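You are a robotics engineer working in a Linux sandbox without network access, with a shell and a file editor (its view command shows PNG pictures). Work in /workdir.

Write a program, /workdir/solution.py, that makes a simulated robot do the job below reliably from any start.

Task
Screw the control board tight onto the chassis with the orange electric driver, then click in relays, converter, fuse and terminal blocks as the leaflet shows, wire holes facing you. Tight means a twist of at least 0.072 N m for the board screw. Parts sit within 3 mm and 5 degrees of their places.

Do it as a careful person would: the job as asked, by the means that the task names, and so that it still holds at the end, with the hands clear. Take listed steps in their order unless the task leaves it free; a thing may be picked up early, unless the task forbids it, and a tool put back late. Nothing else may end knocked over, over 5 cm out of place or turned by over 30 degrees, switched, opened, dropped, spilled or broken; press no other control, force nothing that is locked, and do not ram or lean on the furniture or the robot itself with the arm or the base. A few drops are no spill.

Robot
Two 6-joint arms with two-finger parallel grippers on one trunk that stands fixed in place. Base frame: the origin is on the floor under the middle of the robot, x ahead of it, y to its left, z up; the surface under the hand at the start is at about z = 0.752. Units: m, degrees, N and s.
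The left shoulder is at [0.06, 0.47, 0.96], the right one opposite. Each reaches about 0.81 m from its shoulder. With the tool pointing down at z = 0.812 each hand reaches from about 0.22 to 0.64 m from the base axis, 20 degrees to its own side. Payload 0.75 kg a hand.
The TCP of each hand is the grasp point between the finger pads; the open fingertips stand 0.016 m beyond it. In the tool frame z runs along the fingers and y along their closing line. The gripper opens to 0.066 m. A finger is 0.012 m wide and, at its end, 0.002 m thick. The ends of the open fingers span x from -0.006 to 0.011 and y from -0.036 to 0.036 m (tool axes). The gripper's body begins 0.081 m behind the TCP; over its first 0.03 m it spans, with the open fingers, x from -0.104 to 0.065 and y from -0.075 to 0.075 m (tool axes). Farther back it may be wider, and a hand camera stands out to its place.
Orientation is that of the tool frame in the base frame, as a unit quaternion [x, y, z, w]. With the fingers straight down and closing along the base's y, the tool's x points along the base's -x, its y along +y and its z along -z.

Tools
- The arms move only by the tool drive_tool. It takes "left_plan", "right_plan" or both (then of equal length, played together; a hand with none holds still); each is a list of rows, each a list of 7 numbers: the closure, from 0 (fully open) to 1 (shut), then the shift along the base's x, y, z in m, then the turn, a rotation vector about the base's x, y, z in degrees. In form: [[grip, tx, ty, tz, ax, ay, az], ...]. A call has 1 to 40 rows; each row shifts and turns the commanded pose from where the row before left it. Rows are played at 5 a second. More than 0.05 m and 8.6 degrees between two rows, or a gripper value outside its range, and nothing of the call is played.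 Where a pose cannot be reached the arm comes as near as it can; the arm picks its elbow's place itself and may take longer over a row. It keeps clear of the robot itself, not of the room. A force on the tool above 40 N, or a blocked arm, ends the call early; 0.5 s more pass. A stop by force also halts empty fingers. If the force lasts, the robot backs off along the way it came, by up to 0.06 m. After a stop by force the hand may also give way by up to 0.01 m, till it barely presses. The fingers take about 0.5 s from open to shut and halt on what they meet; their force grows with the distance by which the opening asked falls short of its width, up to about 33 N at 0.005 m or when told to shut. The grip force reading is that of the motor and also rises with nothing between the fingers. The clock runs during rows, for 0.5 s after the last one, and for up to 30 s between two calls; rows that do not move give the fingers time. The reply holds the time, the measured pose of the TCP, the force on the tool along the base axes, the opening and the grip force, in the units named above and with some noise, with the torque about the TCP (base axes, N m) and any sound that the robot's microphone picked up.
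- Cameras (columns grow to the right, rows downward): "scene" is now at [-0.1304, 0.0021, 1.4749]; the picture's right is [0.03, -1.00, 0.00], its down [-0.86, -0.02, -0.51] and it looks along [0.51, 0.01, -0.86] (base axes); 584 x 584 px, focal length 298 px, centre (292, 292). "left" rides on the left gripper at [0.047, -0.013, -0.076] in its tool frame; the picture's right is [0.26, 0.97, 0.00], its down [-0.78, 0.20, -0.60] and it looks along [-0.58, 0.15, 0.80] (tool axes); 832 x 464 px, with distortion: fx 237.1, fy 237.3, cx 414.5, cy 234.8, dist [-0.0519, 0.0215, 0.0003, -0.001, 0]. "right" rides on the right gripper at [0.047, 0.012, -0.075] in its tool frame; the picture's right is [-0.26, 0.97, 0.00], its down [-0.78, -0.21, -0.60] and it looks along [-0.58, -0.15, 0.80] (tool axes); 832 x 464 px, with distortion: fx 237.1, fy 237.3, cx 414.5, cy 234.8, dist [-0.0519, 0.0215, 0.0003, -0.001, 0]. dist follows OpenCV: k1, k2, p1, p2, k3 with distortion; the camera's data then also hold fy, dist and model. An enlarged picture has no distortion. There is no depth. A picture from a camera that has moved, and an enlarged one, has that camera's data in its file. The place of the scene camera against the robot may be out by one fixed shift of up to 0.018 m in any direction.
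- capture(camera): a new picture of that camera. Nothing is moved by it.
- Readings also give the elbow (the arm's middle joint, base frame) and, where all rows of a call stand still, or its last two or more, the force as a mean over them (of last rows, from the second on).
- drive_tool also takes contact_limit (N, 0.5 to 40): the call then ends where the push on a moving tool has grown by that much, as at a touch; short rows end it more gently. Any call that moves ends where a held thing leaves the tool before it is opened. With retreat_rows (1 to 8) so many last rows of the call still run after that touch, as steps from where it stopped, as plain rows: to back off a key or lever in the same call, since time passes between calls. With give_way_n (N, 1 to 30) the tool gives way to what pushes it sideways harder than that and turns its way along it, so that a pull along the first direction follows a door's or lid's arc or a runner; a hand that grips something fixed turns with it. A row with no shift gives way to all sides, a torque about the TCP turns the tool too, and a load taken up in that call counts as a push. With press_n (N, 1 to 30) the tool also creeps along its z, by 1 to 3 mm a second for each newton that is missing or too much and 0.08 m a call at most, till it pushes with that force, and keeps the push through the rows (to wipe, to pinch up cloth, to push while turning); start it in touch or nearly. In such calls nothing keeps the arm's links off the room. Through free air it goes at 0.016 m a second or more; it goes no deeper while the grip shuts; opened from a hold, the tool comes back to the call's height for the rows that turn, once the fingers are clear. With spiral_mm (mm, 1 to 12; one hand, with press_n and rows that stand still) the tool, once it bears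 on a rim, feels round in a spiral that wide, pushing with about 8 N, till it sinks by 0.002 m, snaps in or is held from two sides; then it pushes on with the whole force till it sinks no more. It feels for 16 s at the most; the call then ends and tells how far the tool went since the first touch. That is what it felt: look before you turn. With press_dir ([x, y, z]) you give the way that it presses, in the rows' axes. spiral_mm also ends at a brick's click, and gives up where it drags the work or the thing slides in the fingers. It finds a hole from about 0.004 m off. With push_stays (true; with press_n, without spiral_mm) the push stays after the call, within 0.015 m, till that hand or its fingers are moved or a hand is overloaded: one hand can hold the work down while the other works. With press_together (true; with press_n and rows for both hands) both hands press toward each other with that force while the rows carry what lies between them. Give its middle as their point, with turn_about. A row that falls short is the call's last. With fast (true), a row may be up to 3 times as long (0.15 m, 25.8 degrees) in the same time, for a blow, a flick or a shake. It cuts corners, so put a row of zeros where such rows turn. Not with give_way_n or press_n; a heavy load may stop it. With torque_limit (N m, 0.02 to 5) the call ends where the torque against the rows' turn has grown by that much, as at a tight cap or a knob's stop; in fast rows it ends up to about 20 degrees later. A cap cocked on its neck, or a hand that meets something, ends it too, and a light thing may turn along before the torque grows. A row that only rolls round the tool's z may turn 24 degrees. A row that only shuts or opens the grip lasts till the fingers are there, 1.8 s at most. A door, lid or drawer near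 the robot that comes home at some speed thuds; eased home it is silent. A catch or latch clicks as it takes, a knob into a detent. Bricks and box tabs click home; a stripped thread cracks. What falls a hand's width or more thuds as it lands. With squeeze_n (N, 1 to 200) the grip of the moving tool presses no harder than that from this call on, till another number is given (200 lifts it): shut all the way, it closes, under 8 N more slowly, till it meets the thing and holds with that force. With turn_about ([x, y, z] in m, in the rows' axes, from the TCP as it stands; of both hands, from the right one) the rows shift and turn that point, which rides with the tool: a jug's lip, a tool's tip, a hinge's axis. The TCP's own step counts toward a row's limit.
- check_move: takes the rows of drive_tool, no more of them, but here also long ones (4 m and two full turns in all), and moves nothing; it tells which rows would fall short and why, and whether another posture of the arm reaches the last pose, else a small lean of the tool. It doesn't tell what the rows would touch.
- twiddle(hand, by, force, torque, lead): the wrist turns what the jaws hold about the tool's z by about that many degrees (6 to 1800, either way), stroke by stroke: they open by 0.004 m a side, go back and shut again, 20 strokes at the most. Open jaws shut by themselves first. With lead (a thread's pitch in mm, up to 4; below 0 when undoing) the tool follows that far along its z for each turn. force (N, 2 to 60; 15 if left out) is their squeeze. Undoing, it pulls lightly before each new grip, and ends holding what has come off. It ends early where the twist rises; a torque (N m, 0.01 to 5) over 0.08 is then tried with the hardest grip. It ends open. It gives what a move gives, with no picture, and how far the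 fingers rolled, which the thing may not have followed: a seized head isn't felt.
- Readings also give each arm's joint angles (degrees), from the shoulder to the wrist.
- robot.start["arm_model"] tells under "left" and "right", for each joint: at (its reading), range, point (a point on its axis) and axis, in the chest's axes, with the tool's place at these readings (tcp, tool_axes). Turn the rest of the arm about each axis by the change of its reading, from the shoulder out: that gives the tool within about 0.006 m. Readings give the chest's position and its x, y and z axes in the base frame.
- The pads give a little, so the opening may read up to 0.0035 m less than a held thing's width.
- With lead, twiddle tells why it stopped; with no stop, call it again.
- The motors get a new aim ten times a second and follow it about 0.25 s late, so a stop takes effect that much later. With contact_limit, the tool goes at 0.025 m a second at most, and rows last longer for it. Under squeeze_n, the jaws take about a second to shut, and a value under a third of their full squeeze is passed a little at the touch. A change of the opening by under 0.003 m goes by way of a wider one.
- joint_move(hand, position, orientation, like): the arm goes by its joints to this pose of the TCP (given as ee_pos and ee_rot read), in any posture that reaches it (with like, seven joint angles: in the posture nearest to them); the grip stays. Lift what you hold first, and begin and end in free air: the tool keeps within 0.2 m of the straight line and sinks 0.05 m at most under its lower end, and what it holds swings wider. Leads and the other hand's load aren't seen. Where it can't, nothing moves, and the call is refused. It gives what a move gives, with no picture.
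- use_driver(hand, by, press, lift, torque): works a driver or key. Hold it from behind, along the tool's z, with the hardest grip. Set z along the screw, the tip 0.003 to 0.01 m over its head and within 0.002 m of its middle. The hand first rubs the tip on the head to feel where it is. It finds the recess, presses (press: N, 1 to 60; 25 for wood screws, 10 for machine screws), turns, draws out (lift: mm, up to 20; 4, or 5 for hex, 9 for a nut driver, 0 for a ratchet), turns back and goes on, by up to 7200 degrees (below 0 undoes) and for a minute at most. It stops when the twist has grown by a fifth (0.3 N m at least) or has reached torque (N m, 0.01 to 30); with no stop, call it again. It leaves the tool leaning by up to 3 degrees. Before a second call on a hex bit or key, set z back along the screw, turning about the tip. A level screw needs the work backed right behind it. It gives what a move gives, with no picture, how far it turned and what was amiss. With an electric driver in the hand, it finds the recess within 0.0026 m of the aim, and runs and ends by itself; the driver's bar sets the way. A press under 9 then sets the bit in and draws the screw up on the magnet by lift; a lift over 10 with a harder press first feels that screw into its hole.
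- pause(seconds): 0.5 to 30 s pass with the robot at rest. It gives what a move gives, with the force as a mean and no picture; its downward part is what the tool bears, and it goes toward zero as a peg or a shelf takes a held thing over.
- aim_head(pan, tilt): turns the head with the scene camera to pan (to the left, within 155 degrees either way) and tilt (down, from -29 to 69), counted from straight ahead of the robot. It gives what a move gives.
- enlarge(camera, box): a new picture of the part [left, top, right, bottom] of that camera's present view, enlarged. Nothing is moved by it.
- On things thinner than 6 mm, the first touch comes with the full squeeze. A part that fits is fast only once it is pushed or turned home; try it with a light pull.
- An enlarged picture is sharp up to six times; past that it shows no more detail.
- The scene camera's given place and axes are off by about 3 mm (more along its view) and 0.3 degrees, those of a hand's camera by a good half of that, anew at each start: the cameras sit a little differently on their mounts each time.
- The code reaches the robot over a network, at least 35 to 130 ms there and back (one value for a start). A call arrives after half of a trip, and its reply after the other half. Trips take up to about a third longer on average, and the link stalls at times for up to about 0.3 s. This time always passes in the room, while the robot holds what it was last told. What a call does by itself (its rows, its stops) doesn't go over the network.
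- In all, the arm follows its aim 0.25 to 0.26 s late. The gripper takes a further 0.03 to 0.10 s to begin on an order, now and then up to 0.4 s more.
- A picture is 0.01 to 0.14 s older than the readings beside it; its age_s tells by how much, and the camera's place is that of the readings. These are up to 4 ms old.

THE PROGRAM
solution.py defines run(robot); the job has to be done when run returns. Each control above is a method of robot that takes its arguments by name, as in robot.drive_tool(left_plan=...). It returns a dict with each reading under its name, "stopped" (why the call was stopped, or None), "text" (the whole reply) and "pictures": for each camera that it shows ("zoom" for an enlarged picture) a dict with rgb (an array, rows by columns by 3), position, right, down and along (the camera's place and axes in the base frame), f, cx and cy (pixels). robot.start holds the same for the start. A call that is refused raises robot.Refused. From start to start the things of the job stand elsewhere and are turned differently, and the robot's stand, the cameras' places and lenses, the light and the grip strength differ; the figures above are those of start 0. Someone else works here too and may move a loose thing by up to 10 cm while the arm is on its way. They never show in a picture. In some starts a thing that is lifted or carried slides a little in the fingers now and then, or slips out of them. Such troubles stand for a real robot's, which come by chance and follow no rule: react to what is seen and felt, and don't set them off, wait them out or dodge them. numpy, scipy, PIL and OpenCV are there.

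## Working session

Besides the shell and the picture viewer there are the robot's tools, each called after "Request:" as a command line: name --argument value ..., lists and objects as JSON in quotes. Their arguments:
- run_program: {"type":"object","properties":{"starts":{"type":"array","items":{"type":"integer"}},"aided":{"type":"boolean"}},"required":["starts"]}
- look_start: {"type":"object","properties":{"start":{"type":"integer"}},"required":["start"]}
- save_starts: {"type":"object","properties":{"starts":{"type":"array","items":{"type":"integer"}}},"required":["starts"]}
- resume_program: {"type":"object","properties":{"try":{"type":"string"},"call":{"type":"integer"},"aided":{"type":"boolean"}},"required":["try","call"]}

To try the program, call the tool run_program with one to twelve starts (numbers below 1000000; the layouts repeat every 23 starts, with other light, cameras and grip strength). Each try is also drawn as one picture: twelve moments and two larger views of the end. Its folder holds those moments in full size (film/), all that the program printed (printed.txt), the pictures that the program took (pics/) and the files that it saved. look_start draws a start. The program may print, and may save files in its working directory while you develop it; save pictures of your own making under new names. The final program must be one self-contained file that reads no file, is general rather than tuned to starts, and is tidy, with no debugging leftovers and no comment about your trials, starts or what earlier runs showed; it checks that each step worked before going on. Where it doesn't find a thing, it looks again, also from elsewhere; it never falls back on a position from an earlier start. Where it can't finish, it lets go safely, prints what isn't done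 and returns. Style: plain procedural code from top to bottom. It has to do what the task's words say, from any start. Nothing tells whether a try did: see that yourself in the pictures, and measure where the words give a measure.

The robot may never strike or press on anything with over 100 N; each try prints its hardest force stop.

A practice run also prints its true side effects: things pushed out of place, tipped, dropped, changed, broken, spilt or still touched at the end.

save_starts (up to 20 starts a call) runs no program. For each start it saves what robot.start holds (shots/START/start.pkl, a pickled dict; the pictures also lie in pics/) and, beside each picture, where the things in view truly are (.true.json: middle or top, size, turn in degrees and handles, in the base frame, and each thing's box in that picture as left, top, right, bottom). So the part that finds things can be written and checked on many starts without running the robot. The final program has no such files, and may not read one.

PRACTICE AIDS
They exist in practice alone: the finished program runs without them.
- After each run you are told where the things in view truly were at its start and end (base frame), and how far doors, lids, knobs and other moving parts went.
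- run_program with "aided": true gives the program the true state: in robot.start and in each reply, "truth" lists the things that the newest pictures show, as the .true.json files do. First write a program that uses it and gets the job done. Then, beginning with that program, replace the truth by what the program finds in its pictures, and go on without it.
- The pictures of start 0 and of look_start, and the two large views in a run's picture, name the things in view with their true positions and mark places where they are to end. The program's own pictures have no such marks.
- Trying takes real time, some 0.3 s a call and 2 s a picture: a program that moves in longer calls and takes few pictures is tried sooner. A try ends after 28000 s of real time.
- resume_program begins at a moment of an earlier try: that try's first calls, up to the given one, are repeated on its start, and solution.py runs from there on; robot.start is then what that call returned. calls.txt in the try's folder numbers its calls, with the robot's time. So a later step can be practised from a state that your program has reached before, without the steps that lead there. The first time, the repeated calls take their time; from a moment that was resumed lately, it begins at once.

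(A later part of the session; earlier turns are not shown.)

```bash
cd /workdir; cat src/d_models.py src/e_look.py
```

```text
# ------------------------------------------------------------------ what the things look like (sizes in mm)

# Colour under even light, and how much its brightness counts beside its hue.
COLOURS = {"mat": ((95, 130, 168), 0.2), "board": ((28, 130, 58), 0.15), "white": ((230, 228, 226), 0.7),
           "black": ((24, 24, 25), 0.5), "teal": ((72, 117, 108), 0.3), "steel": ((118, 125, 142), 0.3),
           "yellow": ((210, 170, 32), 0.1), "green": ((62, 125, 52), 0.2), "grey": ((112, 114, 120), 0.3),
           "orange": ((190, 85, 26), 0.1), "blue": ((32, 68, 150), 0.2), "red": ((160, 28, 32), 0.1),
           "metal": ((150, 150, 152), 0), "tray": ((48, 47, 50), 0.4), "pale": ((190, 190, 190), 0.25)}
MAT = 0.74

# Colour, size and socket height of the parts as they sit on the board: x away from the robot, y to its left.
PARTS = {"blue relay": ("blue", (28, 21, 35), 10), "yellow relay": ("yellow", (28, 21, 35), 10),
         "converter": ("pale", (25, 40, 18), 8), "fuse": ("red", (12, 28, 26), 11),
         "green terminal block": ("green", (14, 40, 22), 9), "grey terminal block": ("grey", (14, 26, 22), 9),
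         "orange terminal block": ("orange", (14, 20, 22), 9)}
# The leaflet's plan, in its order.
SOCKETS = [("blue relay", 48.3, 56.3), ("yellow relay", 48.3, 19), ("yellow relay", 48.3, -19),
           ("blue relay", 48.3, -56.3), ("converter", -1.8, 58.1), ("fuse", -1.8, -55.3),
           ("green terminal block", -57, 48), ("grey terminal block", -57, -6), ("orange terminal block", -57, -52.2)]
SCREW_HOLES = [(63, 100), (-63, 100), (63, -100), (-63, -100)]
PINS = [(18, -100), (18, 100)]
WEIGHTS = {"board": 2.0, "driver": 2.5}
HANDLED = ("board", "driver", "screw", *PARTS)


def mm(*numbers):
    return np.array(numbers, float) * MM


def new_model(edges, solids, colour, middle, size, rests):
    """middle and size tell where the colour is; rests are the ways that it can lie: (turn, height of the middle
    over the ground, degrees round the vertical after which it looks the same)."""
    edges = np.vstack(edges)
    return {"edges": edges, "solids": solids, "colour": colour, "middle": mm(*middle), "size": size * MM,
            "small": size < 50, "radius": norm(edges[:, AT] - mm(*middle)).max(), "rests": rests}


def board_model():
    edges, solids = [rectangle_edges(0 * Z, mm(150, 220), "board", 40)], [solid(mm(0, 0, -1.6), mm(150, 220, 1.6))]
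    for x, y in SCREW_HOLES + PINS:
        edges += [circle_edges(mm(x, y, 0.1), 5.1 * MM, "white", 32),
                  circle_edges(mm(x, y, 0.1), 3 * MM, "white", 24, -1)]
    for kind, x, y in SOCKETS:
        colour, size, height = PARTS[kind]
        size = mm(size[0] + 4.6, size[1] + 4.6, height)
        edges.append(box_edges(mm(x, y, 0), size, colour if "terminal" in kind else "black", (8, 8, 2)))
        solids.append(solid(mm(x, y, 0), size))
    edges.append(rectangle_edges(mm(-2, 0, 28), mm(9.3, 34.4), "yellow", 6))
    solids += [solid(mm(-2, 0, 0), mm(13, 34.4, 28)), solid(mm(-2, 0, 0), mm(27, 24, 22))]
    return new_model(edges, solids, "board", (0, 0, 0), 185, [(np.eye(3), 21.6, 360)])


def chassis_model():
    edges = [box_edges(mm(0, 0, -12), mm(228, 307, 12), "black", (30, 30, 0)),
             rectangle_edges(0 * Z, mm(220.6, 300.4), "teal", 30),
             box_edges(0 * Z, mm(170, 250, 11.8), "steel", (30, 30, 0))]
    solids = [solid(mm(0, 0, -12), mm(228, 307, 12))]
    for a in (1, -1):
        solids += [solid(mm(a * 83.8, 0, 0), mm(2.4, 250, 11.8)), solid(mm(0, a * 123.8, 0), mm(170, 2.4, 11.8))]
        for b in (1, -1):
            for foot, size in ((mm(a * 91.9, b * 90, 0), mm(11.3, 23.4, 6.6)),
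                               (mm(a * 60, b * 131.8, 0), mm(23.4, 11.3, 6.6))):
                edges.append(box_edges(foot, size, "white", (4, 4, 0)))
    edges += [circle_edges(mm(x, y, 18.5), 2.16 * MM, "black", 12) for x, y in SCREW_HOLES]
    solids += [solid(mm(x, y, 0), mm(9, 9, 18.3)) for x, y in SCREW_HOLES]
    solids += [solid(mm(x, y, 0), mm(6, 6, 27)) for x, y in PINS]
    return new_model(edges, solids, "steel", (0, 0, 0), 220, [(np.eye(3), 12, 180)])


def box_model(colour, size, topples=False):
    x, y, z = size
    rests = [(np.eye(3), z / 2, 180)] + topples * [(turn(Y, 90), x / 2, 180), (turn(X, 90), y / 2, 180)]
    return new_model([box_edges(0 * Z, mm(*size), colour, 10 if topples else 24, topples)], [solid(0 * Z, mm(*size))],
                     colour, (0, 0, z / 2), norm(size) * 0.7, rests)


def holder_model():
    """The driver stands in the hole at +y, a hand screwdriver in the other one."""
    model = box_model("black", (70, 190, 70))
    model["solids"].append(solid(mm(0, -43, 0), mm(36, 36, 198)))
    return model


def tray_model(x, y):
    solids = [solid(0 * Z, mm(x, y, 4))]
    for side in (-1, 1):
        solids += [solid(mm(side * (x - 5) / 2, 0, 0), mm(5, y, 6)), solid(mm(0, side * (y - 5) / 2, 0), mm(x, 5, 6))]
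    return new_model([box_edges(0 * Z, mm(x, y, 6), "tray", (16, 30, 0))], solids, "tray", (0, 0, 4), (x + y) / 2,
                     [(np.eye(3), 4, 180)])


def leaflet_model():
    """A sheet that leans back from its lower edge."""
    up = turn(Y, 30) @ Z
    edges = [rectangle_edges(up * 0.1485 + Z * 0.006, mm(297, 420), "white", 40, axes=(up, Y, np.cross(up, Y)))]
    solids = [(pose(up * 0.1485 + mm(6, 0, 2), turn(Y, 30)), mm(6, 212, 152)), solid(mm(150, 0, 0), mm(80, 424, 190))]
    return new_model(edges, solids, "white", (74, 0, 135), 380, [(np.eye(3), 135, 360)])


def screw_model():
    """The tip is the origin."""
    profile = [(0, 0), (2.1, 0), (2.45, 0.5), (2.45, 16), (4.5, 16), (4.5, 18.5), (3.2, 20), (0, 20)]
    solids = [solid(0 * Z, mm(3.4, 3.4, 16)), solid(mm(0, 0, 16), mm(6.4, 6.4, 3))]
    return new_model([turned_edges(profile, "metal", 30, sides=32)], solids, "metal", (0, 0, 12), 15,
                     [(np.eye(3), 12, 1), (turn(Y, 82), 4, 360)])


def driver_model():
    """The tip of the bit is the origin."""
    handle = [(0, 112), (0.1, 112), (3, 112.8), (5.2, 115), (6, 118), (6, 214), (5.2, 217), (3, 219.2), (0.1, 220),
              (0, 220)]
    bit = [(0, 0), (0.6, 0), (3, 5), (3, 84)]
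    solids = [solid(0 * Z, mm(1, 1, 86)), solid(mm(0, 0, 86), mm(24, 24, 26)), solid(mm(-5, 0, 98.0), mm(51.1, 7.7, 8.3)),
              solid(mm(0, 0, 114), mm(38, 38, 104))]
    edges = [turned_edges(handle, "orange", 36, 15 * MM), turned_edges(bit, "black", 60),
             box_edges(mm(-22.0, 0, 98.0), mm(17.1, 7.7, 8.3), "red", 4),
             *(rectangle_edges(way * 21.1 * MM + Z * 0.158, mm(27, 64.5), "black", 10, axes=(X, Z, way)) for way in (Y, -Y))]
    return new_model(edges, solids, "orange", (0, 0, 166), 75,
                     [(np.eye(3), 172, 360), (turn(X, 90), 21, 360), (turn(X, -90), 21, 360)])


def finger_outline(opening, back):
    """The four long edges of both fingers, at these distances from the tips: [finger, edge, distance, xyz]."""
    tips = np.array([[-1.4, -0.1, 15.7], [8.2, -0.1, 15.7], [-1.4, 2.8, 15.7], [8.2, 2.8, 15.7]]) * MM
    slopes = np.array([[-0.348, 0.095, -1], [0.28, 0.095, -1], [-0.3, 0.403, -1], [0.213, 0.403, -1]])
    finger = tips[:, None] + slopes[:, None] * np.asarray(back)[:, None] + Y * opening / 2
    return np.array([finger, finger * [1, -1, 1]])


def finger_model(opening):
    edges = []
    for finger in finger_outline(opening, mm(0, 32)):
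        edges += [line_edge(*finger[0], X, -Z, -Z, "black", 16), line_edge(*finger[3], -X, -Z, -Z, "black", 16),
                  line_edge(finger[0, 0] + X * MM, finger[1, 0] - X * MM, -Z, -Z, -Z, "black", 6)]
    return {"edges": np.vstack(edges)}


# In the order in which they are looked for.
MODELS = {"chassis": chassis_model(), "holder": holder_model(), "driver": driver_model(), "leaflet": leaflet_model(),
          "board": board_model(), "board rest": box_model("black", (140, 170, 20)),
          "terminal tray": tray_model(77, 231), "relay tray": tray_model(122, 261),
          "screw plate": box_model("grey", (40, 130, 12)),
          **{kind: box_model(*PARTS[kind][:2], True) for kind in PARTS}, "screw": screw_model()}


# ------------------------------------------------------------------ taking pictures

def given_frame(shot):
    axes = np.c_[shot["right"], shot["down"], shot["along"]]
    return pose(shot["position"], Rotation.from_matrix(axes).as_matrix())


def as_picture(shot, frame, gains=1.0):
    free = np.zeros(shot["rgb"].shape[:2], np.uint8)
    free[4:-4, 4:-4] = 255
    return {"rgb": (shot["rgb"] * gains).astype(np.float32), "free": free, "frame": frame, "f": shot["f"],
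            "centre": np.array([shot["cx"], shot["cy"]]) - 0.5}


def colour_distance(tones, colour):
    return norm((tones - tone(COLOURS[colour][0])) * np.float32([COLOURS[colour][1], 1, 1]))


def mat_gains(rgb):
    """The factors that give the bench's mat its proper colour, or None where too little of it shows."""
    pixels = rgb[::4, ::4].reshape(-1, 3).astype(np.float32)
    gains = np.ones(3)
    for limit in (0.3, 0.15):
        mat = colour_distance(tone(pixels * gains), "mat") < limit
        if mat.mean() < 0.04:
            return None
        gains = COLOURS["mat"][0] / np.median(pixels[mat], 0)
    return gains


def zoom_box(view, points, focal):
    """The part of a camera's view that holds the points and is enlarged to this focal length at most."""
    whole = np.array(view["free"].shape[::-1])
    pixels = np.clip(project(view, points), 0, whole)
    size = whole * np.clip((np.ptp(pixels, axis=0) / whole).max(), max(view["f"] / focal, 1 / 6), 1)
    corner = np.clip((pixels.min(0) + pixels.max(0) - size) / 2, 0, whole - size)
    return np.r_[corner, corner + size].round(2).tolist()


def around(points, reach):
    """Points that lie this far from the given ones, to all six sides."""
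    return (np.reshape(points, (-1, 1, 3)) + np.vstack([np.eye(3), -np.eye(3)]) * reach).reshape(-1, 3)


def corners(box):
    return carry(box[0], np.array([(a, b, c) for a in (-1, 1) for b in (-1, 1) for c in (-1, 1)]) * box[1])


def paint(mask, picture, points, value):
    """Fill the outline that the points have in the picture, if they lie before the camera."""
    if carry(inverse(picture["frame"]), points)[:, 2].min() > 2 * MM:
        pixels = np.clip(project(picture, points), -2e4, 2e4).round().astype(np.int32)
        cv2.fillConvexPoly(mask, cv2.convexHull(pixels), value)
    return mask


def mask_arm(picture, arm):
    hand = hand_frame(arm)
    for finger in finger_outline(arm["opening"], mm(0, 80)):
        paint(picture["free"], picture, carry(hand, around(finger, 1.5 * MM)), 0)
    for box in placed(gripper_solids(arm), hand) + link_solids(arm, arm["q"]):
        paint(picture["free"], picture, corners(box), 0)


def scene_picture(job, points):
    view = job["scene"]
    shot = job["robot"].enlarge(camera="scene", box=zoom_box(view, points, 1800))["pictures"]["zoom"]
    picture = as_picture(shot, view["frame"], job["gains"])
    for arm in job["arms"]:
        mask_arm(picture, arm)
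    return picture


def hand_picture(job, arm, points=None, focal=700):
    """A picture from a hand's camera, the whole view or the part round the points, with the fingers masked."""
    view = dict(arm["view"], frame=hand_frame(arm) @ arm["mount"])
    box = [0, 0, *view["free"].shape[::-1]] if points is None else zoom_box(view, points, focal)
    shot = job["robot"].enlarge(camera=arm["name"], box=box)["pictures"]["zoom"]
    arm["q"] = sharpen_joints(arm, arm["q"], given_frame(shot) @ inverse(arm["given mount"]))
    if arm["gains"] is None:
        arm["gains"] = mat_gains(shot["rgb"])
    picture = as_picture(shot, hand_frame(arm) @ arm["mount"], 1.0 if arm["gains"] is None else arm["gains"])
    picture["whole"] = picture["free"].copy()
    for finger in finger_outline(arm["opening"], mm(0, 75)):
        paint(picture["free"], picture, carry(hand_frame(arm), around(finger, 1.2 * MM)), 0)
    mask_arm(picture, other_arm(job, arm))
    return picture


def standing(job, but=()):
    """The things whose places are known and that no hand holds."""
    out = [*but, *(arm["load"] for arm in job["arms"])]
    return [thing for thing in job["things"] if thing["frame"] is not None and not any(thing is o for o in out)]


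def solids_of(things):
    return [box for thing in things for box in placed(thing["model"]["solids"], thing["frame"])]


def load_solids(arm, q=None):
    return placed(arm["load"]["model"]["solids"], hand_frame(arm, q) @ arm["hold"]) if arm["load"] else []


def gripper_solids(arm):
    """Camera, rail, bracket and motor in the tool frame."""
    return [solid(mm(52, -12.5 * arm["side"], -98), mm(28, 30, 33)), solid(mm(2, 0, -125), mm(64, 150, 44)),
            solid(mm(-66, 0, -135), mm(76, 50, 52)), solid(mm(0, 0, -215), mm(80, 80, 90))]


def finger_solids(opening):
    solids = []
    for near, far in ((0, 10), (10, 24), (24, 45), (45, 70)):
        for finger in finger_outline(opening, mm(near, far)).reshape(2, -1, 3):
            low, high = finger.min(0) - Z * 0.027 * (far == 70), finger.max(0)
            solids.append((pose((low + high) / 2), (high - low) / 2))
    return solids


def link_solids(arm, q):
    points = chain(arm, q)[2]
    solids = []
    for start, end in ((points[1], points[2]), (points[2], points[3])):
        along, across = unit(end - start), turn(Z, q[0])[:, 1]
        solids.append((pose((start + end) / 2, np.c_[np.cross(across, along), across, along]), mm(40, 45, 175)))
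    return solids


def arm_solids(arm, q=None):
    q = arm["q"] if q is None else q
    return placed(gripper_solids(arm) + finger_solids(arm["opening"]), hand_frame(arm, q)) + link_solids(arm, q)


def other_arm(job, arm):
    return job["arms"][arm is job["arms"][0]]


def hand_doubt(arm):
    """Standard deviations of the hand's true frame."""
    slope = error_slope(arm)
    return np.sqrt(np.diag(slope @ arm["doubt"] @ slope.T) + spread(0.7, 0.2) ** 2)


def landmarks(job, loose=False):
    """The edges of the chassis and of what sits on it, as one model; if asked, also of the loose board and parts."""
    marks = [thing for thing in standing(job) if thing["kind"] == "chassis"
             or thing["kind"] in ("board", *PARTS) and (loose or thing["seat"])]
    return {"edges": np.vstack([moved_edges(thing["model"]["edges"], thing["frame"]) for thing in marks])}


def blockers_for(job, but=()):
    """All that may hide something from a camera."""
    solids = solids_of(standing(job, but))
    for arm in job["arms"]:
        solids += [] if any(arm["load"] is thing for thing in but) else load_solids(arm)
    return solids


def sight(job, arm):
    """Learn where the hand truly is from the known things in its camera; tells whether that worked."""
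    picture = hand_picture(job, arm)
    hand, doubt = hand_frame(arm), hand_doubt(arm)
    world, blockers = landmarks(job), blockers_for(job)
    if doubt[3:].max() > np.radians(0.5):
        start = search([picture], landmarks(job, True), np.eye(4), doubt, blockers, hand[:3, 3], 5)["frame"]
    else:
        start = fit([picture], world, np.eye(4), doubt, (8, 5), blockers, hand[:3, 3])["frame"]
    found = fit([picture], world, start, spread(10, 3), (4, 3), blockers, hand[:3, 3])
    good = found["hits"] > 40 and found["share"] > 0.5
    good = good and learn_error(arm, inverse(found["frame"]) @ hand, found["covariance"])
    note("sight", arm["name"], found["hits"], found["share"], good, twist_between(hand, hand_frame(arm)) / spread(1, 1))  # DEV
    sketch(job, picture, world, found["frame"], blockers)  # DEV
    return good


def pin_down(job, picture, point):
    """Correct a picture's frame by the known things that it shows round a point."""
    found = fit([picture], landmarks(job), np.eye(4), spread(0.5, 0.1), (8, 5, 3, 3), blockers_for(job), point)
    note("pin", found["hits"], found["share"], twist_between(np.eye(4), found["frame"], point) / spread(1, 1))  # DEV
    if found["hits"] > 25 and found["share"] > 0.5:
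        picture["frame"] = inverse(found["frame"]) @ picture["frame"]
    return picture


def learn_mount(arm, pictures):
    """Find where the camera truly sits on the hand from the fingers in its pictures."""
    views = [dict(picture, frame=arm["given mount"], free=picture["whole"]) for picture in pictures]
    found = fit(views, finger_model(arm["opening"]), np.eye(4), spread(1.5, 0.12), (14, 10, 8, 6, 4, 3))
    note("mount", arm["name"], found["hits"], found["share"], twist_between(np.eye(4), found["frame"]) / spread(1, 1))  # DEV
    if found["share"] > 0.4:
        arm["mount"] = inverse(found["frame"]) @ arm["given mount"]
    return found["share"] > 0.4
```

```bash
cd /workdir; cat src/f_move.py src/z_run.py
```

```text
# ------------------------------------------------------------------ moving

class Trouble(Exception):
    """A step didn't work."""


def lag(arm, q, way):
    """How far the soft joints come to rest from their aim after turning that way (-1 to 1)."""
    load = gravity_levers(arm, q)
    sag = load * [0, 1.25, 0.9, 0.3, 0.3, 0] + arm["bias"][0]
    if arm["load"] and arm["load"]["kind"] in WEIGHTS:
        sag -= WEIGHTS[arm["load"]["kind"]] * jacobian(arm, q)[2] / JOINT_STIFFNESS
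    friction = [0.14, 0.2, 0.1, 0.1, 0.1, 0.12] + np.abs(load) * [0, 0.55, 0, 0, 0, 0] + arm["bias"][1]
    return sag - friction * way


def learn_lag(arm, wanted, way):
    miss = np.clip(arm["q"] - wanted, -1, 1) * np.abs(way)
    arm["bias"] = np.clip(arm["bias"] + [0.2 * miss, -0.15 * miss * way], [[-1], [-0.1]], [[1], [0.6]])


def play(job, arm, aims, grips=None, **options):
    """Send joint aims to the arm as rows of drive_tool."""
    grips = [arm["grip"]] * len(aims) if grips is None else grips
    for first in range(0, len(aims), 40):
        rows = []
        for aim, grip in zip(aims[first:first + 40], grips[first:]):
            step = twist_between(chain(arm, arm["aim"])[0], chain(arm, aim)[0]).round(9)
            rows.append([float(grip), *step[:3].tolist(), *np.degrees(step[3:]).tolist()])
            arm["aim"], arm["grip"] = np.array(aim), grip
        reply = take_readings(job, job["robot"].drive_tool(**{arm["name"] + "_plan": rows}, **options))
        job["heard"] += str(reply.get("heard") or "")
        if reply["stopped"] or "press_n" in options or np.abs(arm["q"] - arm["aim"]).max() > 14:
            note("out of step", arm["name"], arm["q"], arm["aim"])  # DEV
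            arm["aim"], arm["in step"] = arm["q"] - lag(arm, arm["q"], 0), False
            break
    for each in job["arms"]:
        if each["load"] and each["opening"] < 2 * MM:
            lost, each["load"] = each["load"], None
            lost["frame"] = None
            raise Trouble("the " + lost["kind"] + " has left the " + each["name"] + " hand")
    return reply


def paced(arm, aims, speed):
    """Rows that lead smoothly from the first of these aims through the others; speed is in m/s."""
    fine = [aims[0]]
    for a, b in zip(aims, aims[1:]):
        fine.extend(np.linspace(a, b, int(np.abs(b - a).max() / 3) + 2)[1:])
    frames = [chain(arm, q)[0] for q in fine]
    steps = np.array([twist_between(a, b) for a, b in zip(frames, frames[1:])])
    effort = np.max([norm(steps[:, :3]), 0.3 * norm(steps[:, 3:]), 0.02 * speed * np.abs(np.diff(fine, axis=0)).max(1)], 0)
    clock = np.r_[0, np.cumsum(effort + 1e-9)]
    count = int(clock[-1] / (0.2 * speed)) + 1
    pace = np.r_[0.5, np.ones(count - 1), 0.5] if clock[-1] > 0.02 else np.ones(count)
    times = np.cumsum(pace) / pace.sum() * clock[-1]
    return list(np.array([np.interp(times, clock, column) for column in np.transpose(fine)]).T)


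def get_in_step(job, arm):
    """Tell the arm to be where it is, so that its aim is known exactly."""
    aim = np.clip(arm["q"] - lag(arm, arm["q"], 0), JOINT_LOW, JOINT_HIGH)
    tool = chain(arm, aim)[0]
    try:
        take_readings(job, job["robot"].joint_move(
            hand=arm["name"], position=tool[:3, 3].tolist(), like=np.insert(aim * arm["signs"], 2, 0).tolist(),
            orientation=Rotation.from_matrix(tool[:3, :3]).as_quat().tolist()))
        arm["aim"], arm["in step"] = aim, True
    except job["robot"].Refused as refusal:
        print("The", arm["name"], "arm goes on from its reading:", refusal)


def line_joints(arm, q, goal, spare=0):
    """Postures along the straight way to the goal frame, or None."""
    start, route = hand_frame(arm, q), [q]
    twist = twist_between(start, goal)
    count = int(max(norm(twist[:3]) / 0.012, norm(twist[3:]) / 0.05)) + 1
    for share in np.arange(1, count + 1) / count:
        q = joints_for(arm, nudged(start, twist * share), q, spare)
        if q is None or np.abs(q - route[-1]).max() > 25:
            return None
        route.append(q)
    return route


def glide(job, arm, goal, speed=0.05, learn=True, **options):
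    """Move the hand along a straight line."""
    route = line_joints(arm, arm["q"], goal)
    if route is None:
        raise Trouble("the " + arm["name"] + " hand doesn't reach")
    ways = np.tanh(np.diff(route, axis=0) / 0.05)
    aims = [q - lag(arm, q, way) for q, way in zip(route, [ways[0], *ways])]
    rows = paced(arm, [arm["aim"], aims[0]], 0.15) + paced(arm, aims, speed)
    reply = play(job, arm, rows + rows[-1:], **options)
    if learn and arm["in step"]:
        learn_lag(arm, route[-1], ways[-1])
    note("glide miss", twist_between(goal, hand_frame(arm)) / spread(1, 1), arm["force"])  # DEV
    return reply


def settle(job, arm, goal, within):
    """Glide to the goal, and again if the hand comes to rest too far from it."""
    if not arm["in step"]:
        get_in_step(job, arm)
    for _ in range(3):
        glide(job, arm, goal)
        if norm((hand_frame(arm) - goal)[:3, 3] * [1, 1, 0.6]) < within:
            break


def push(job, arm, goal, force, rest=1):
    """Move to the goal, or till something is in the way, and bear down there with about this force."""
    q, deeper = (joints_for(arm, shifted(goal, -Z * depth), arm["q"]) for depth in (0, 2 * MM))
    if q is None or deeper is None:
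        raise Trouble("the " + arm["name"] + " hand doesn't reach")
    way = np.tanh((deeper - arm["q"]) / 0.05)
    tip = chain(arm, q)[0] @ (arm["hold"] if arm["load"] else np.eye(4))
    start, end = arm["q"] - lag(arm, arm["q"], way), q - lag(arm, q, way)
    beyond = end - force * jacobian(arm, q, tip[:3, 3])[2] / JOINT_STIFFNESS
    rows = paced(arm, [arm["aim"], start], 0.15) + paced(arm, [start, end], 0.02) + paced(arm, [end, beyond], 0.04)
    reply = play(job, arm, rows + rows[-1:] * rest)
    note("push", force, twist_between(goal, hand_frame(arm), tip[:3, 3]) / spread(1, 1), arm["force"])  # DEV
    return reply


def set_opening(job, arm, width, **options):
    return play(job, arm, [arm["aim"]], [float(np.clip(1 - width / 0.066, 0, 1))], **options)


def skin(solids, step):
    """Points all over the solids."""
    points = [np.zeros((0, 3))]
    for centre, half in solids:
        grid = np.stack(np.meshgrid(*(np.linspace(-1, 1, int(2 * h / step) + 2) for h in half)), -1).reshape(-1, 3)
        points.append(carry(centre, grid[np.abs(grid).max(1) == 1] * half))
    return np.vstack(points)


def distances(points, obstacles):
    """From each of the packed solids to each point; below zero inside."""
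    centres, halves = obstacles
    beyond = np.abs((points - centres[:, None, :3, 3]) @ centres[:, :3, :3]) - halves[:, None]
    return norm(np.maximum(beyond, 0)) + np.minimum(beyond.max(-1), 0)


def gap(points, obstacles):
    """The least distance between points and packed solids, up to 4 cm."""
    middle = points.mean(0, keepdims=True)
    near = distances(middle, obstacles)[:, 0] < norm(points - middle).max() + 0.04
    return distances(points, (obstacles[0][near], obstacles[1][near])).min(initial=0.04)


def hand_shape(arm, opening, load=()):
    """Groups of points in the tool frame, each with the room that it needs beyond the fingers'."""
    fingers = finger_outline(opening, mm(0, 4, 9, 15, 22, 30, 40, 52, 70))
    fingers = np.concatenate([fingers, (fingers[:, ::2] + fingers[:, 1::2]) / 2], 1).reshape(-1, 3)
    shape = [(fingers, 0), (skin(gripper_solids(arm), 0.035), 4 * MM)]
    return shape + [(skin(load, 0.025), 0)] if load else shape


def present_shape(arm):
    return hand_shape(arm, arm["opening"], placed(arm["load"]["model"]["solids"], arm["hold"]) if arm["load"] else ())


def clearance(arm, q, shape, obstacles):
    hand, joints = hand_frame(arm, q), chain(arm, q)[2]
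    forearm = gap(np.linspace(joints[2], joints[3], 10), (obstacles[0], obstacles[1] + 0.05))
    return min(forearm, *(gap(carry(hand, points), obstacles) - room for points, room in shape))


def obstacles_for(job, arm=None, but=()):
    """The things on the bench, packed; for an arm, the other arm and its load as well."""
    solids = solids_of(standing(job, but))
    if arm:
        other = other_arm(job, arm)
        solids += arm_solids(other) + ([] if any(other["load"] is thing for thing in but) else load_solids(other))
    return packed(solids)


def raised(arm, q, height, fold=0):
    """The posture with the hand about that much higher and, by fold degrees of the elbow, nearer."""
    angle = np.degrees(height / max(norm(chain(arm, q)[2][3, :2] - arm["shoulder"][:2]), 0.3))
    fold = np.clip(135 - q[2], 0, fold)
    wrist = (angle - fold / 2) * np.cos(np.radians(q[3]))
    return np.clip(q + [0, -angle - fold / 2, fold, 0, wrist, 0], JOINT_LOW, JOINT_HIGH)


def route_room(arm, route, shape, obstacles, enough):
    """By how much a route keeps more room than it should; gives up below enough."""
    postures = np.array(route[:1] + paced(arm, route, 0.1))
    points = np.array([chain(arm, q)[0][:3, 3] for q in postures])
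    gone = np.r_[0, np.cumsum(norm(np.diff(points, axis=0)))]
    first, last = (clearance(arm, q, shape, obstacles) for q in (route[0], route[-1]))
    wanted = np.minimum(0.022, np.minimum(first + 0.12 * gone, last + 0.12 * (gone[-1] - gone)) - 3 * MM)
    room = 1.0
    for i in np.argsort(np.arange(len(postures)) * 0.618 % 1):
        room = min(room, clearance(arm, postures[i], shape, obstacles) - wanted[i])
        if room < enough:
            break
    return room


def find_route(job, arm, goal):
    shape, obstacles, start = present_shape(arm), obstacles_for(job, arm), arm["q"]
    heights = [hand_frame(arm, q)[2, 3] for q in (start, goal)]
    best, best_room = None, -0.008
    for extra, fold in [(None, 0), (0.01, 0), (0.04, 0), (0.08, 0), (0.03, 40), (0.14, 0), (0.08, 70), (0.22, 0),
                        (0.2, 50), (0.3, 20)]:
        route = [start, goal] if extra is None else [
            start, *(raised(arm, q, max(heights) + extra - z, fold) for q, z in zip((start, goal), heights)), goal]
        room = route_room(arm, route, shape, obstacles, best_room)
        if room > best_room:
            best, best_room = route, room
        if room > 0:
            break
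    return best


def travel(job, arm, goal, opening=0.066):
    """Move through free air to a posture; the other arm makes way if it has to. Empty fingers go to the opening."""
    if not arm["in step"]:
        get_in_step(job, arm)
    if not arm["load"]:
        arm["grip"], arm["opening"] = 1 - opening / 0.066, max(opening, arm["opening"])
    other = other_arm(job, arm)
    movable = not other["load"] and not is_parked(other) and goal is not arm["park"]
    crowded = movable and clearance(arm, goal, present_shape(arm), packed(arm_solids(other))) < 0.025
    route = None if crowded else find_route(job, arm, goal)
    if route is None and movable:
        park(job, other)
        route = find_route(job, arm, goal)
    if route is None:
        raise Trouble("there is no free way for the " + arm["name"] + " arm")
    way = np.tanh((route[-1] - route[-2]) / 0.05)
    aims = [arm["aim"]] + [q - lag(arm, q, 0) for q in route[1:-1]] + [goal - lag(arm, goal, way)]
    rows = paced(arm, aims, 0.13 if arm["load"] and arm["load"]["kind"] in WEIGHTS else 0.2)
    if play(job, arm, rows + rows[-1:])["stopped"]:
        raise Trouble("the " + arm["name"] + " arm was stopped on its way")


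def is_parked(arm):
    return np.abs(arm["q"] - arm["park"]).max() < 5


def park(job, arm):
    if not is_parked(arm):
        travel(job, arm, arm["park"])


def pointing(arm, point, tilt=0, spin=0):
    """A tool frame at the point: fingers down, tilted away from the shoulder, camera on the shoulder's side."""
    out = point - arm["shoulder"]
    return pose(point, turn(Z, np.degrees(np.arctan2(out[1], out[0])) + spin) @ turn(Y, 180 - tilt))


def sees(arm, q, points, blockers):
    """Whether the hand's camera has a clear view of the points in this posture."""
    hand = hand_frame(arm, q)
    camera = hand @ arm["mount"]
    local = carry(inverse(camera), points)
    framed = np.all(np.abs(local[:, :2]) < local[:, 2:] * [0.8, 0.6]) and local[:, 2].max() < 0.42
    return framed and not hidden(camera[:3, 3], points, blockers + placed(finger_solids(0.066), hand)).any()


def viewpoint(job, arm, point, reach, slopes, spins=(0, 25, -25, 50, -50), suits=None):
    """A posture in which the camera has the point between the open fingers, looking down by one of the slopes."""
    shape, obstacles = hand_shape(arm, 0.066), obstacles_for(job, arm)
    eye = arm["mount"][:3, 3]
    for slope in slopes:
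        for spin in spins:
            for distance in (reach, 1.3 * reach):
                frame = pointing(arm, point, 66 - slope, spin) @ pose(-eye - unit(Z * 0.03 - eye) * distance)
                q = joints_for(arm, frame, spare=1)
                if q is not None and abs(q[4]) > 12 and clearance(arm, q, shape, obstacles) > 0.028:
                    if suits is None or suits(q):
                        return q
    return None


# ------------------------------------------------------------------ the job

def new_job(robot):
    start = robot.start
    job = {"robot": robot, "arms": [new_arm("left", 1, start), new_arm("right", -1, start)], "gains": None,
           "heard": "", "misses": []}
    take_readings(job, start)
    for arm in job["arms"]:
        shot = start["pictures"][arm["name"]]
        arm["view"] = as_picture(shot, given_frame(shot))
        arm["mount"] = arm["given mount"] = inverse(chain(arm, arm["q"])[0]) @ given_frame(shot)
        arm["aim"] = arm["q"] - lag(arm, arm["q"], 0)
        arm["park"] = joints_for(arm, pointing(arm, arm["shoulder"] + [0.2, 0.14 * arm["side"], 0.13], 10))
    lowest = min(hand_frame(arm)[2, 3] for arm in job["arms"])
    unseen = {"solids": [solid(0 * Z, (3, 3, min(lowest - 0.05, 0.98)))]}
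    counts = {"screw": 4, "blue relay": 2, "yellow relay": 2}
    job["things"] = [new_thing("bench", np.eye(4), unseen)]
    job["things"] += [new_thing(kind) for kind in MODELS for _ in range(counts.get(kind, 1))]
    return job


def look_round(job):
    """Move the arms out of the way and find the things on the bench."""
    for arm in job["arms"]:
        park(job, arm)
    for pan, tilt in ((0, 50), (8, 44), (-8, 56)):
        job["robot"].aim_head(pan=pan, tilt=tilt)
        shot = job["robot"].capture(camera="scene")["pictures"]["scene"]
        job["scene"] = as_picture(shot, given_frame(shot))
        job["tiles"] = bench_tiles(job["scene"])
        job["things"] = [new_thing("bench", np.eye(4), {"solids": [solid(0 * Z, (3, 3, MAT))]})] + [
            new_thing(thing["kind"]) for thing in job["things"][1:]]
        survey(job)
        if all(loose_things(job, kind) for kind in ("chassis", "holder")):
            return
    raise Trouble("the chassis or the driver's holder isn't to be seen")


def calibrate(job, arm):
    """Learn how the hand truly lies against its readings, by looking at the chassis from several sides."""
    point = things_of(job, "chassis")[0]["frame"][:3, 3] + Y * 0.03 * arm["side"]
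    park(job, other_arm(job, arm))
    mounted, sightings = False, 0
    for slope, spin, reach in ((60, 0, 0.26), (45, 45, 0.22), (45, -45, 0.22), (75, 0, 0.2), (40, 0, 0.3),
                               (50, 25, 0.26), (50, -25, 0.26), (35, 10, 0.2)):
        q = viewpoint(job, arm, point, reach, (slope, slope - 15), (spin,)) if sightings < 4 else None
        if q is not None:
            travel(job, arm, q)
            fingers = carry(hand_frame(arm), around(Z * 0.005, 0.05))
            mounted = mounted or learn_mount(arm, [hand_picture(job, arm), hand_picture(job, arm, fingers)])
            sightings += mounted and sight(job, arm)
    if sightings < 2:
        raise Trouble("the " + arm["name"] + " hand's camera doesn't make out the chassis")


def put_away(job, arm):
    """Put what the hand holds in a safe place."""
    thing = arm["load"]
    if thing["kind"] == "driver":
        return_driver(job)
    elif thing["kind"] == "board":
        put_down(job, arm, [thing["home"]])
    else:
        measure_load(job, arm)
        room = room_for(job, thing)
        sides = [stops for stops in stops_for(job, thing)
                 if stops and best_seat(room, arm, inverse(arm["hold"]), arm["width"], stops)[0] < OUT_OF_REACH]
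        put_down(job, arm, (sides + [[thing["home"]]])[0])


def lift_clear(job, arm):
    """Raise a hand that is close to the things on the bench."""
    for _ in range(3):
        goal = shifted(hand_frame(arm), Z * 0.028)
        if clearance(arm, arm["q"], present_shape(arm), obstacles_for(job)) < 0.012 and line_joints(arm, arm["q"], goal):
            glide(job, arm, goal, learn=False)


def tidy_up(job):
    """After a step has gone wrong: empty the hands and look at the bench anew."""
    for arm in job["arms"]:
        lift_clear(job, arm)
    for arm in job["arms"]:
        if arm["load"]:
            put_away(job, arm)
    if "tiles" in job:
        survey(job)


def attempt(job, name, step, *details):
    """Do a step, and again from a fresh look if it goes wrong; tells whether it is done."""
    for tries in range(6):
        try:
            if tries:
                tidy_up(job)
            step(job, *details)
            return True
        except (Trouble, job["robot"].Refused) as trouble:
            print("While trying to", name + ":", trouble)
            save(job, "trouble")  # DEV
    return False


def stand_down(job):
    """Leave both hands empty and clear of the work."""
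    for arm in sorted(job["arms"], key=lambda arm: not arm["load"]) * 2:
        try:
            lift_clear(job, arm)
            if arm["load"]:
                put_away(job, arm)
            park(job, arm)
        except (Trouble, job["robot"].Refused) as trouble:
            print("While clearing the", arm["name"], "hand:", trouble)


def steps_of(job):
    steps = [("find the things", look_round)]
    steps += [("calibrate the " + arm["name"] + " hand", calibrate, arm) for arm in job["arms"][::-1]]
    steps += [("fetch out what is hard to reach", fetch_out), ("seat the board", seat_board)]
    steps += [(f"set a screw at {hole}", set_screw, hole) for hole in SCREW_HOLES]
    steps += [(f"tighten the screw at {hole}", tighten, hole) for hole in SCREW_HOLES[::-1]]
    steps += [("put the driver back", return_driver)]
    return steps + [(f"click in the {kind} at {x, y}", click_in, kind, x, y) for kind, x, y in SOCKETS]


def run(robot):
    job = new_job(robot)
    steps = steps_of(job)
    while steps and attempt(job, *steps[0]):
        steps.pop(0)
    stand_down(job)
    print("Not done: " + "; ".join(step[0] for step in steps) if steps else "The control unit is put together.")
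```

```bash
cd /workdir; cat src/g_find.py
```

```text
# ------------------------------------------------------------------ finding things

def new_thing(kind, frame=None, model=None):
    return {"kind": kind, "frame": frame, "model": model or MODELS[kind], "seat": None, "home": None, "tight": False,
            "marks": np.zeros(2), "tried": []}


def things_of(job, kind):
    return [thing for thing in job["things"] if thing["kind"] == kind]


def middle_of(thing):
    return carry(thing["frame"], thing["model"]["middle"])


def bench_tiles(view):
    """Rows of boxes that cover the bench in the scene camera's view."""
    whole = len(view["free"])
    pixels = np.clip(project(view, [[0.2, 0.72, MAT], [0.2, -0.72, MAT], [0.95, 0, MAT + 0.28]]), 0, whole)
    side = round(whole * view["f"] / 1400)
    counts = np.minimum(np.ceil(np.ptp(pixels, axis=0) / side), whole // side).astype(int)
    left, top = np.clip((pixels.min(0) + pixels.max(0) - counts * side) // 2, 0, whole - counts * side).astype(int)
    return [[[x, y, x + side, y + side] for x in range(left, left + counts[0] * side, side)]
            for y in range(top, top + counts[1] * side, side)]


def bench_picture(job):
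    """The whole bench, put together from enlarged pictures that are evened out by a wide one."""
    wide = job["robot"].capture(camera="scene")["pictures"]["scene"]["rgb"]
    shots = [[job["robot"].enlarge(camera="scene", box=box)["pictures"]["zoom"] for box in row] for row in job["tiles"]]
    rgb = np.vstack([np.hstack([shot["rgb"] * np.float32(wide[y0:y1, x0:x1].mean((0, 1)) / shot["rgb"].mean((0, 1)))
                                for shot, (x0, y0, x1, y1) in zip(*row)]) for row in zip(shots, job["tiles"])])
    if job["gains"] is None:
        job["gains"] = mat_gains(rgb)
    return as_picture(dict(shots[0][0], rgb=rgb), job["scene"]["frame"], job["gains"])


def cut_out(picture, points, most):
    """The part of a picture round the points, reduced to so many pixels a side at most."""
    whole = np.array(picture["free"].shape[::-1])
    pixels = project(picture, points)
    low = np.clip(pixels.min(0) - 16, 0, whole - 32).astype(int)
    high = np.clip(pixels.max(0) + 16, low + 32, whole).astype(int)
    step = int((high - low).max() // most) + 1
    size = np.maximum((high - low) // step, 1)
    part = slice(low[1], low[1] + size[1] * step), slice(low[0], low[0] + size[0] * step)
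    return {"frame": picture["frame"], "f": picture["f"] / step, "centre": (picture["centre"] + 0.5 - low) / step - 0.5,
            **{key: cv2.resize(picture[key][part], size, interpolation=cv2.INTER_AREA) for key in ("rgb", "free")}}


def looks(tones, colour):
    """Where no other colour fits much better than this one."""
    best = np.min([colour_distance(tones, other) for other in COLOURS if other != "metal"], 0)
    return colour_distance(tones, colour) < np.minimum(1.3 * best + 0.05, 0.6)


def bench_grid(step, height):
    x, y = np.meshgrid(np.arange(0.2, 1.0, step), np.arange(-0.74, 0.74, step), indexing="ij")
    return np.stack([x, y, np.full_like(x, height)], -1)


def on_map(cells, points):
    """What a map of the bench, in cells of 4 mm, holds at these points."""
    return sample(cells, (np.asarray(points)[..., 1::-1] - [-0.74, 0.2]) / (4 * MM))


def unexplained(job, picture, but):
    """Where the picture shows none of the known things, but for trays and for changes on the chassis."""
    mask = picture["free"].copy()
    for thing in standing(job):
        if thing["kind"] in ("chassis", "board", "board rest", "screw plate"):
            paint(mask, picture, np.vstack([corners(box) for box in solids_of([thing])]), 0)
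    if "changed" in picture:
        mask |= picture["changed"] & picture["free"]
    for thing in standing(job, but):
        if thing["kind"] in ("driver", "holder", "leaflet", "screw", *PARTS):
            for box in solids_of([thing]):
                paint(mask, picture, around(corners(box), 2.5 * MM), 0)
    return mask


def patches(rgb, colour, size):
    """Where a picture has this colour; bare metal is told by standing out at this size (pixels)."""
    if colour != "metal":
        return looks(tone(rgb), colour)
    backdrop = cv2.medianBlur(np.clip(rgb[..., 0], 0, 255).astype(np.uint8), min(int(size * 0.7), 60) * 2 + 3)
    return (rgb[..., 0] > 1.15 * backdrop + 9) & (norm(tone(rgb)[..., 1:]) < 0.28)


def likely_spots(job, picture, model, but=()):
    """Places on the bench where the picture has a patch of the model's colour and size, the clearest first."""
    cells = 12
    grid = bench_grid(model["size"] / cells, MAT + model["rests"][0][1] * MM)
    pixels = project(picture, grid)
    patch = patches(sample(picture["rgb"], pixels), model["colour"], cells)
    patch = np.float32(patch & (sample(unexplained(job, picture, but), pixels) > 250)) * on_map(job["bench"], grid)
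    near, far = (cv2.GaussianBlur(patch, (0, 0), cells * k, borderType=cv2.BORDER_CONSTANT) for k in (0.36, 1))
    response = near - far * model["small"]
    peaks = (response == cv2.dilate(response, np.ones((7, 7)))) & (response > 0.025)
    peaks &= grid[..., 0] < (0.85 if model["small"] else 1)
    return grid[peaks][np.argsort(-response[peaks])]


def resting_place(job, picture, spot, height):
    """Where the ray to the spot first comes to this height over the mat or something flat on it."""
    pixel, best = project(picture, spot), None
    for centre, half in solids_of(standing(job)):
        point = on_level(picture, pixel, centre[2, 3] + half[2] + height)
        flat = centre[2, 2] > 0.99 and half[:2].min() > 0.019
        if flat and np.all(np.abs(carry(inverse(centre), point))[:2] < half[:2] - 5 * MM):
            best = point if best is None or point[2] > best[2] else best
    return spot if best is None else best


def filling(picture, model, frame, blockers):
    """How much more of a small thing's outline is filled with its colour than of a band round it."""
    pixel_size = carry(inverse(picture["frame"]), frame[:3, 3])[2] / picture["f"]
    if "patches" not in picture:
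        picture["patches"] = patches(picture["rgb"], model["colour"], model["size"] / pixel_size)
    inside, band = np.zeros((2, *picture["free"].shape), np.uint8)
    for box in placed(model["solids"], frame):
        paint(inside, picture, corners(box), 1)
        paint(band, picture, corners((box[0], box[1] + 5 * MM)), 1)
    for box in placed(model["solids"], frame):
        paint(band, picture, corners((box[0], box[1] + 1.5 * MM)), 0)
    shares = []
    for mask in (inside, band):
        rows, columns = np.nonzero(mask & picture["free"])
        some = np.c_[columns, rows][::len(rows) // 300 + 1]
        eye = picture["frame"][:3, 3]
        some = some[~hidden(eye, eye + rays(picture, some) * (norm(frame[:3, 3] - eye) - model["size"]), blockers)]
        shares.append(picture["patches"][some[:, 1], some[:, 0]].sum() / max(len(some), 1))
    return shares[0] - 2 * shares[1]


def rough_frames(job, picture, model, spot, blockers):
    """The few ways of lying near the spot that suit the picture best."""
    size = model["size"]
    blur = max(1.2, round(size / 14 * picture["f"] / carry(inverse(picture["frame"]), spot)[2], 1))
    steps = sorted(range(-6, 7), key=abs)
    offsets = np.array([pose((x * size / 14, y * size / 14, 0)) for x in steps for y in steps])
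    starts = []
    for rotation, height, period in model["rests"]:
        level = on_level(picture, project(picture, spot), MAT + height * MM)
        middle = resting_place(job, picture, spot, height * MM) if model["small"] else level
        ranked = []
        for yaw in range(0, period, 12):
            frames = offsets @ upright(middle, wrap(yaw, period)) @ pose(rotation=rotation) @ pose(-model["middle"])
            scores = rank_frames(picture, model, frames, blur, blockers)
            ranked.append((scores.max(), frames[scores.argmax()]))
        starts += sorted(ranked, key=lambda entry: -entry[0])[:period // 90 + 2]
    least = max(0.1, 0.6 * max(score for score, _ in starts))
    return [fit([picture], model, frame, spread((size * 100, size * 100, 0.05), (0.3, 0.3, 10)),
                (round(2 * blur) + 1, 4, 3), blockers, carry(frame, model["middle"]))["frame"]
            for score, frame in starts if score > least]


def close_views(pictures, model, spot):
    return [cut_out(picture, around(spot, model["radius"] + model["size"] / 2), 260 if model["small"] else 900)
            for picture in pictures]


def judge(views, model, frame, blockers):
    """Fit the model to the first view. Its merit tells how well all the views bear it out: about 1 or more if the
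    thing is there."""
    small, raised_up = model["small"], model["colour"] in ("steel", "board", "orange") and not model["small"]
    sigma = spread(5, (1.5, 1.5, 8)) if raised_up else spread((2, 2, 0.05), (0.2, 0.2, 8))
    fits = []
    for view in views:
        start = fits[0]["frame"] if fits else frame
        found = fit([view], model, start, sigma, (6, 4, 3) if small and not fits else (10, 7, 5, 4, 3), blockers,
                    carry(start, model["middle"]))
        extra = filling(view, model, found["frame"], blockers) if small else 0.35
        extra += {"metal": 0.15, "tray": 0.12}.get(model["colour"], 0) + 0.12 * (small and lean_of(start) < 45)
        fits.append(dict(found, merit=found["hits"] / (found["shown"] + 6) + extra))
    weights = [min(each["shown"], 20) + 1 for each in fits]
    return dict(fits[0], merit=np.average([each["merit"] for each in fits], weights=weights))


def match_near(job, pictures, model, spot, blockers):
    """The best fit of the model near the spot in the first picture, however it lies; the others are witnesses."""
    rough = cut_out(pictures[0], around(spot, model["radius"] + model["size"] / 2), 110 if model["small"] else 260)
    views = close_views(pictures, model, spot)
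    fits = [judge(views, model, frame, blockers) for frame in rough_frames(job, rough, model, spot, blockers)]
    return max(fits, key=lambda found: found["merit"], default={"merit": 0})


def read_marks(job, picture, thing):
    """Tell a part's top by its print or screws, and a terminal block's front by its wire holes; turn its frame to
    suit. thing["marks"] sums up how clearly the front and the top have been seen."""
    (centre, half), = solids_of([thing])
    eye, blockers = picture["frame"][:3, 3], blockers_for(job, [thing])
    grid = np.stack(np.meshgrid(*[np.linspace(-0.7, 0.7, 15)] * 2), -1).reshape(-1, 2)
    for i, (axis, marked) in enumerate(((0, -1), (2, 1))):
        side = np.sign((eye - centre[:3, 3]) @ centre[:3, axis])
        points = carry(centre, np.insert(grid, axis, side, 1) * half)
        facing = unit(eye - points.mean(0)) @ centre[:3, axis] * side
        pixels = project(picture, points)
        shown = (sample(picture["free"], pixels) > 250) & ~hidden(eye, points, blockers)
        if facing > 0.25 and shown.mean() > 0.7:
            shades = tone(sample(picture["rgb"], pixels[shown]))[:, 0]
            plane = np.c_[grid[shown], np.ones(shown.sum())]
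            busy = np.ptp(np.percentile(shades - plane @ np.linalg.lstsq(plane, shades, rcond=None)[0], [4, 96]))
            note("marks", thing["kind"], axis, side, facing, busy)  # DEV
            thing["marks"][i] += side * marked * np.clip((busy - 0.3) / 0.15, -1, 1) * min(2 * facing, 1)
    for mark, axis in zip(thing["marks"], (Z, X)):
        if mark < 0:
            thing["frame"] = nudged(thing["frame"], np.r_[0 * Z, thing["frame"][:3, :3] @ axis * np.pi], centre[:3, 3])
    thing["marks"] = np.abs(thing["marks"])


def find_kind(job, picture, kind, most):
    """The frames of up to so many things of this kind that the picture shows and that aren't known yet."""
    model, blockers, fits, chosen = MODELS[kind], blockers_for(job), [], []
    misses = [point for other, point in job["misses"] if other == kind]
    known = [point for point in misses if (norm(misses - point) < 0.012).sum() > 1]
    known += [middle_of(thing) for thing in standing(job) if thing["model"].get("colour") == model["colour"]]
    for spot in likely_spots(job, picture, model)[:18 if model["small"] else 5]:
        fits.append(match_near(job, [picture], model, spot, blockers))
        note("  try", kind, spot, fits[-1].get("hits"), fits[-1].get("share"), fits[-1]["merit"])  # DEV
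        chosen, taken = [], list(known)
        for found in sorted((found for found in fits if found["merit"] > 0.85), key=lambda found: -found["merit"]):
            middle = carry(found["frame"], model["middle"])
            alone = all(norm(middle - point) > 0.55 * model["size"] for point in taken)
            if len(chosen) < most and alone and on_map(job["bench"], middle):
                chosen.append(found)
                taken.append(middle)
        if len(chosen) == most and chosen[-1]["merit"] > 1.2:
            break
    for found in chosen:  # DEV
        note("found", kind, carry(found["frame"], model["middle"]) * 1000, yaw_of(found["frame"]), lean_of(found["frame"]), found["hits"], found["share"], found["merit"])  # DEV
    return [found["frame"] for found in chosen]


def find_missing(job, picture, kinds=MODELS):
    """Look in the picture for each thing whose place isn't known."""
    for kind in kinds:
        missing = [thing for thing in things_of(job, kind) if thing["frame"] is None]
        for thing, frame in zip(missing, find_kind(job, picture, kind, len(missing)) if missing else ()):
            thing["frame"], thing["marks"] = frame, np.zeros(2)
            holder, rest = things_of(job, "holder")[0], things_of(job, "board rest")[0]
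            if kind in PARTS:
                read_marks(job, picture, thing)
            elif kind == "chassis":
                level_scene(job, picture, thing)
            elif kind == "board" and thing["home"] is None and rest["frame"] is None:
                rest["frame"] = upright([*frame[:2, 3], MAT], yaw_of(frame))
            elif kind == "driver" and holder["frame"] is not None and (inverse(holder["frame"]) @ frame)[1, 3] < 0:
                holder["frame"] = holder["frame"] @ upright(0 * Z, 180 * (thing["home"] is None))


def level_scene(job, picture, chassis):
    """The chassis lies level on the mat: that tells how the scene camera truly sits."""
    level = upright([*chassis["frame"][:2, 3], MAT + 12 * MM], wrap(yaw_of(chassis["frame"]), 180))
    seen = chassis["frame"] @ upright(0 * Z, 180 * round((yaw_of(level) - yaw_of(chassis["frame"])) / 180))
    picture["frame"] = job["scene"]["frame"] = level @ inverse(seen) @ picture["frame"]
    chassis["frame"] = level


def map_mat(job, picture):
    """Note where the mat is bare and how far it reaches, in cells of 4 mm."""
    tones = tone(sample(picture["rgb"], project(picture, bench_grid(4 * MM, MAT))))
    job["bare"] = np.uint8(colour_distance(tones, "mat") < 0.17)
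    labels = cv2.connectedComponents(cv2.morphologyEx(job["bare"], cv2.MORPH_OPEN, np.ones((3, 3))))[1]
    mat = cv2.morphologyEx(np.uint8(labels == np.bincount(labels[labels > 0]).argmax()), cv2.MORPH_OPEN, np.ones((13, 13)))
    job["bench"] = cv2.fillConvexPoly(np.zeros_like(mat), cv2.convexHull(cv2.findNonZero(mat)), 1)


def take_stock(job, picture):
    """Check in a picture of the whole bench that the loose things are still in their places, and find the rest."""
    map_mat(job, picture)
    doubtful = []
    for thing in standing(job):
        if thing["kind"] not in ("bench", "chassis") and not thing["seat"]:
            model = thing["model"]
            found = judge(close_views([picture], model, middle_of(thing)), model, thing["frame"], blockers_for(job, [thing]))
            note("stock", thing["kind"], found["hits"], found["shown"], found["merit"])  # DEV
            if found["merit"] < 0.85 and found["shown"] > (12 if model["small"] else 60):
                doubtful.append((thing, thing["frame"]))
    for thing, _ in doubtful:
        thing["frame"] = None
    find_missing(job, picture)
    for thing, frame in doubtful:
        if thing["frame"] is None and thing["kind"] not in HANDLED:
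            thing["frame"] = frame


def survey(job):
    for arm in job["arms"]:
        if not arm["load"]:
            park(job, arm)
    picture = bench_picture(job)
    for arm in job["arms"]:
        mask_arm(picture, arm)
    take_stock(job, picture)
    sketch_all(job, picture)  # DEV


def loose_things(job, kind):
    return [thing for thing in standing(job) if thing["kind"] == kind and not thing["seat"]]


def hunt(job, kind):
    """Look for a loose thing of this kind: from the head, then all over the bench with the hands' cameras."""
    survey(job)
    for arm in job["arms"][::-1 if kind in ("screw", "driver") or "terminal" in kind else 1]:
        for x, y in ((0.4, 0.08), (0.58, 0.08), (0.76, 0.1), (0.76, 0.35), (0.55, 0.33), (0.34, 0.3), (0.38, 0.56),
                     (0.65, 0.58)):
            point = np.array([x, y * arm["side"], MAT])
            q = None if loose_things(job, kind) else viewpoint(job, arm, point, 0.3, (65, 50, 40))
            if q is not None:
                travel(job, arm, q)
                find_missing(job, hand_picture(job, arm, around(point, 0.16)), [kind])
    if not loose_things(job, kind):
        job["misses"] = []
        raise Trouble("no " + kind + " is to be seen")
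```

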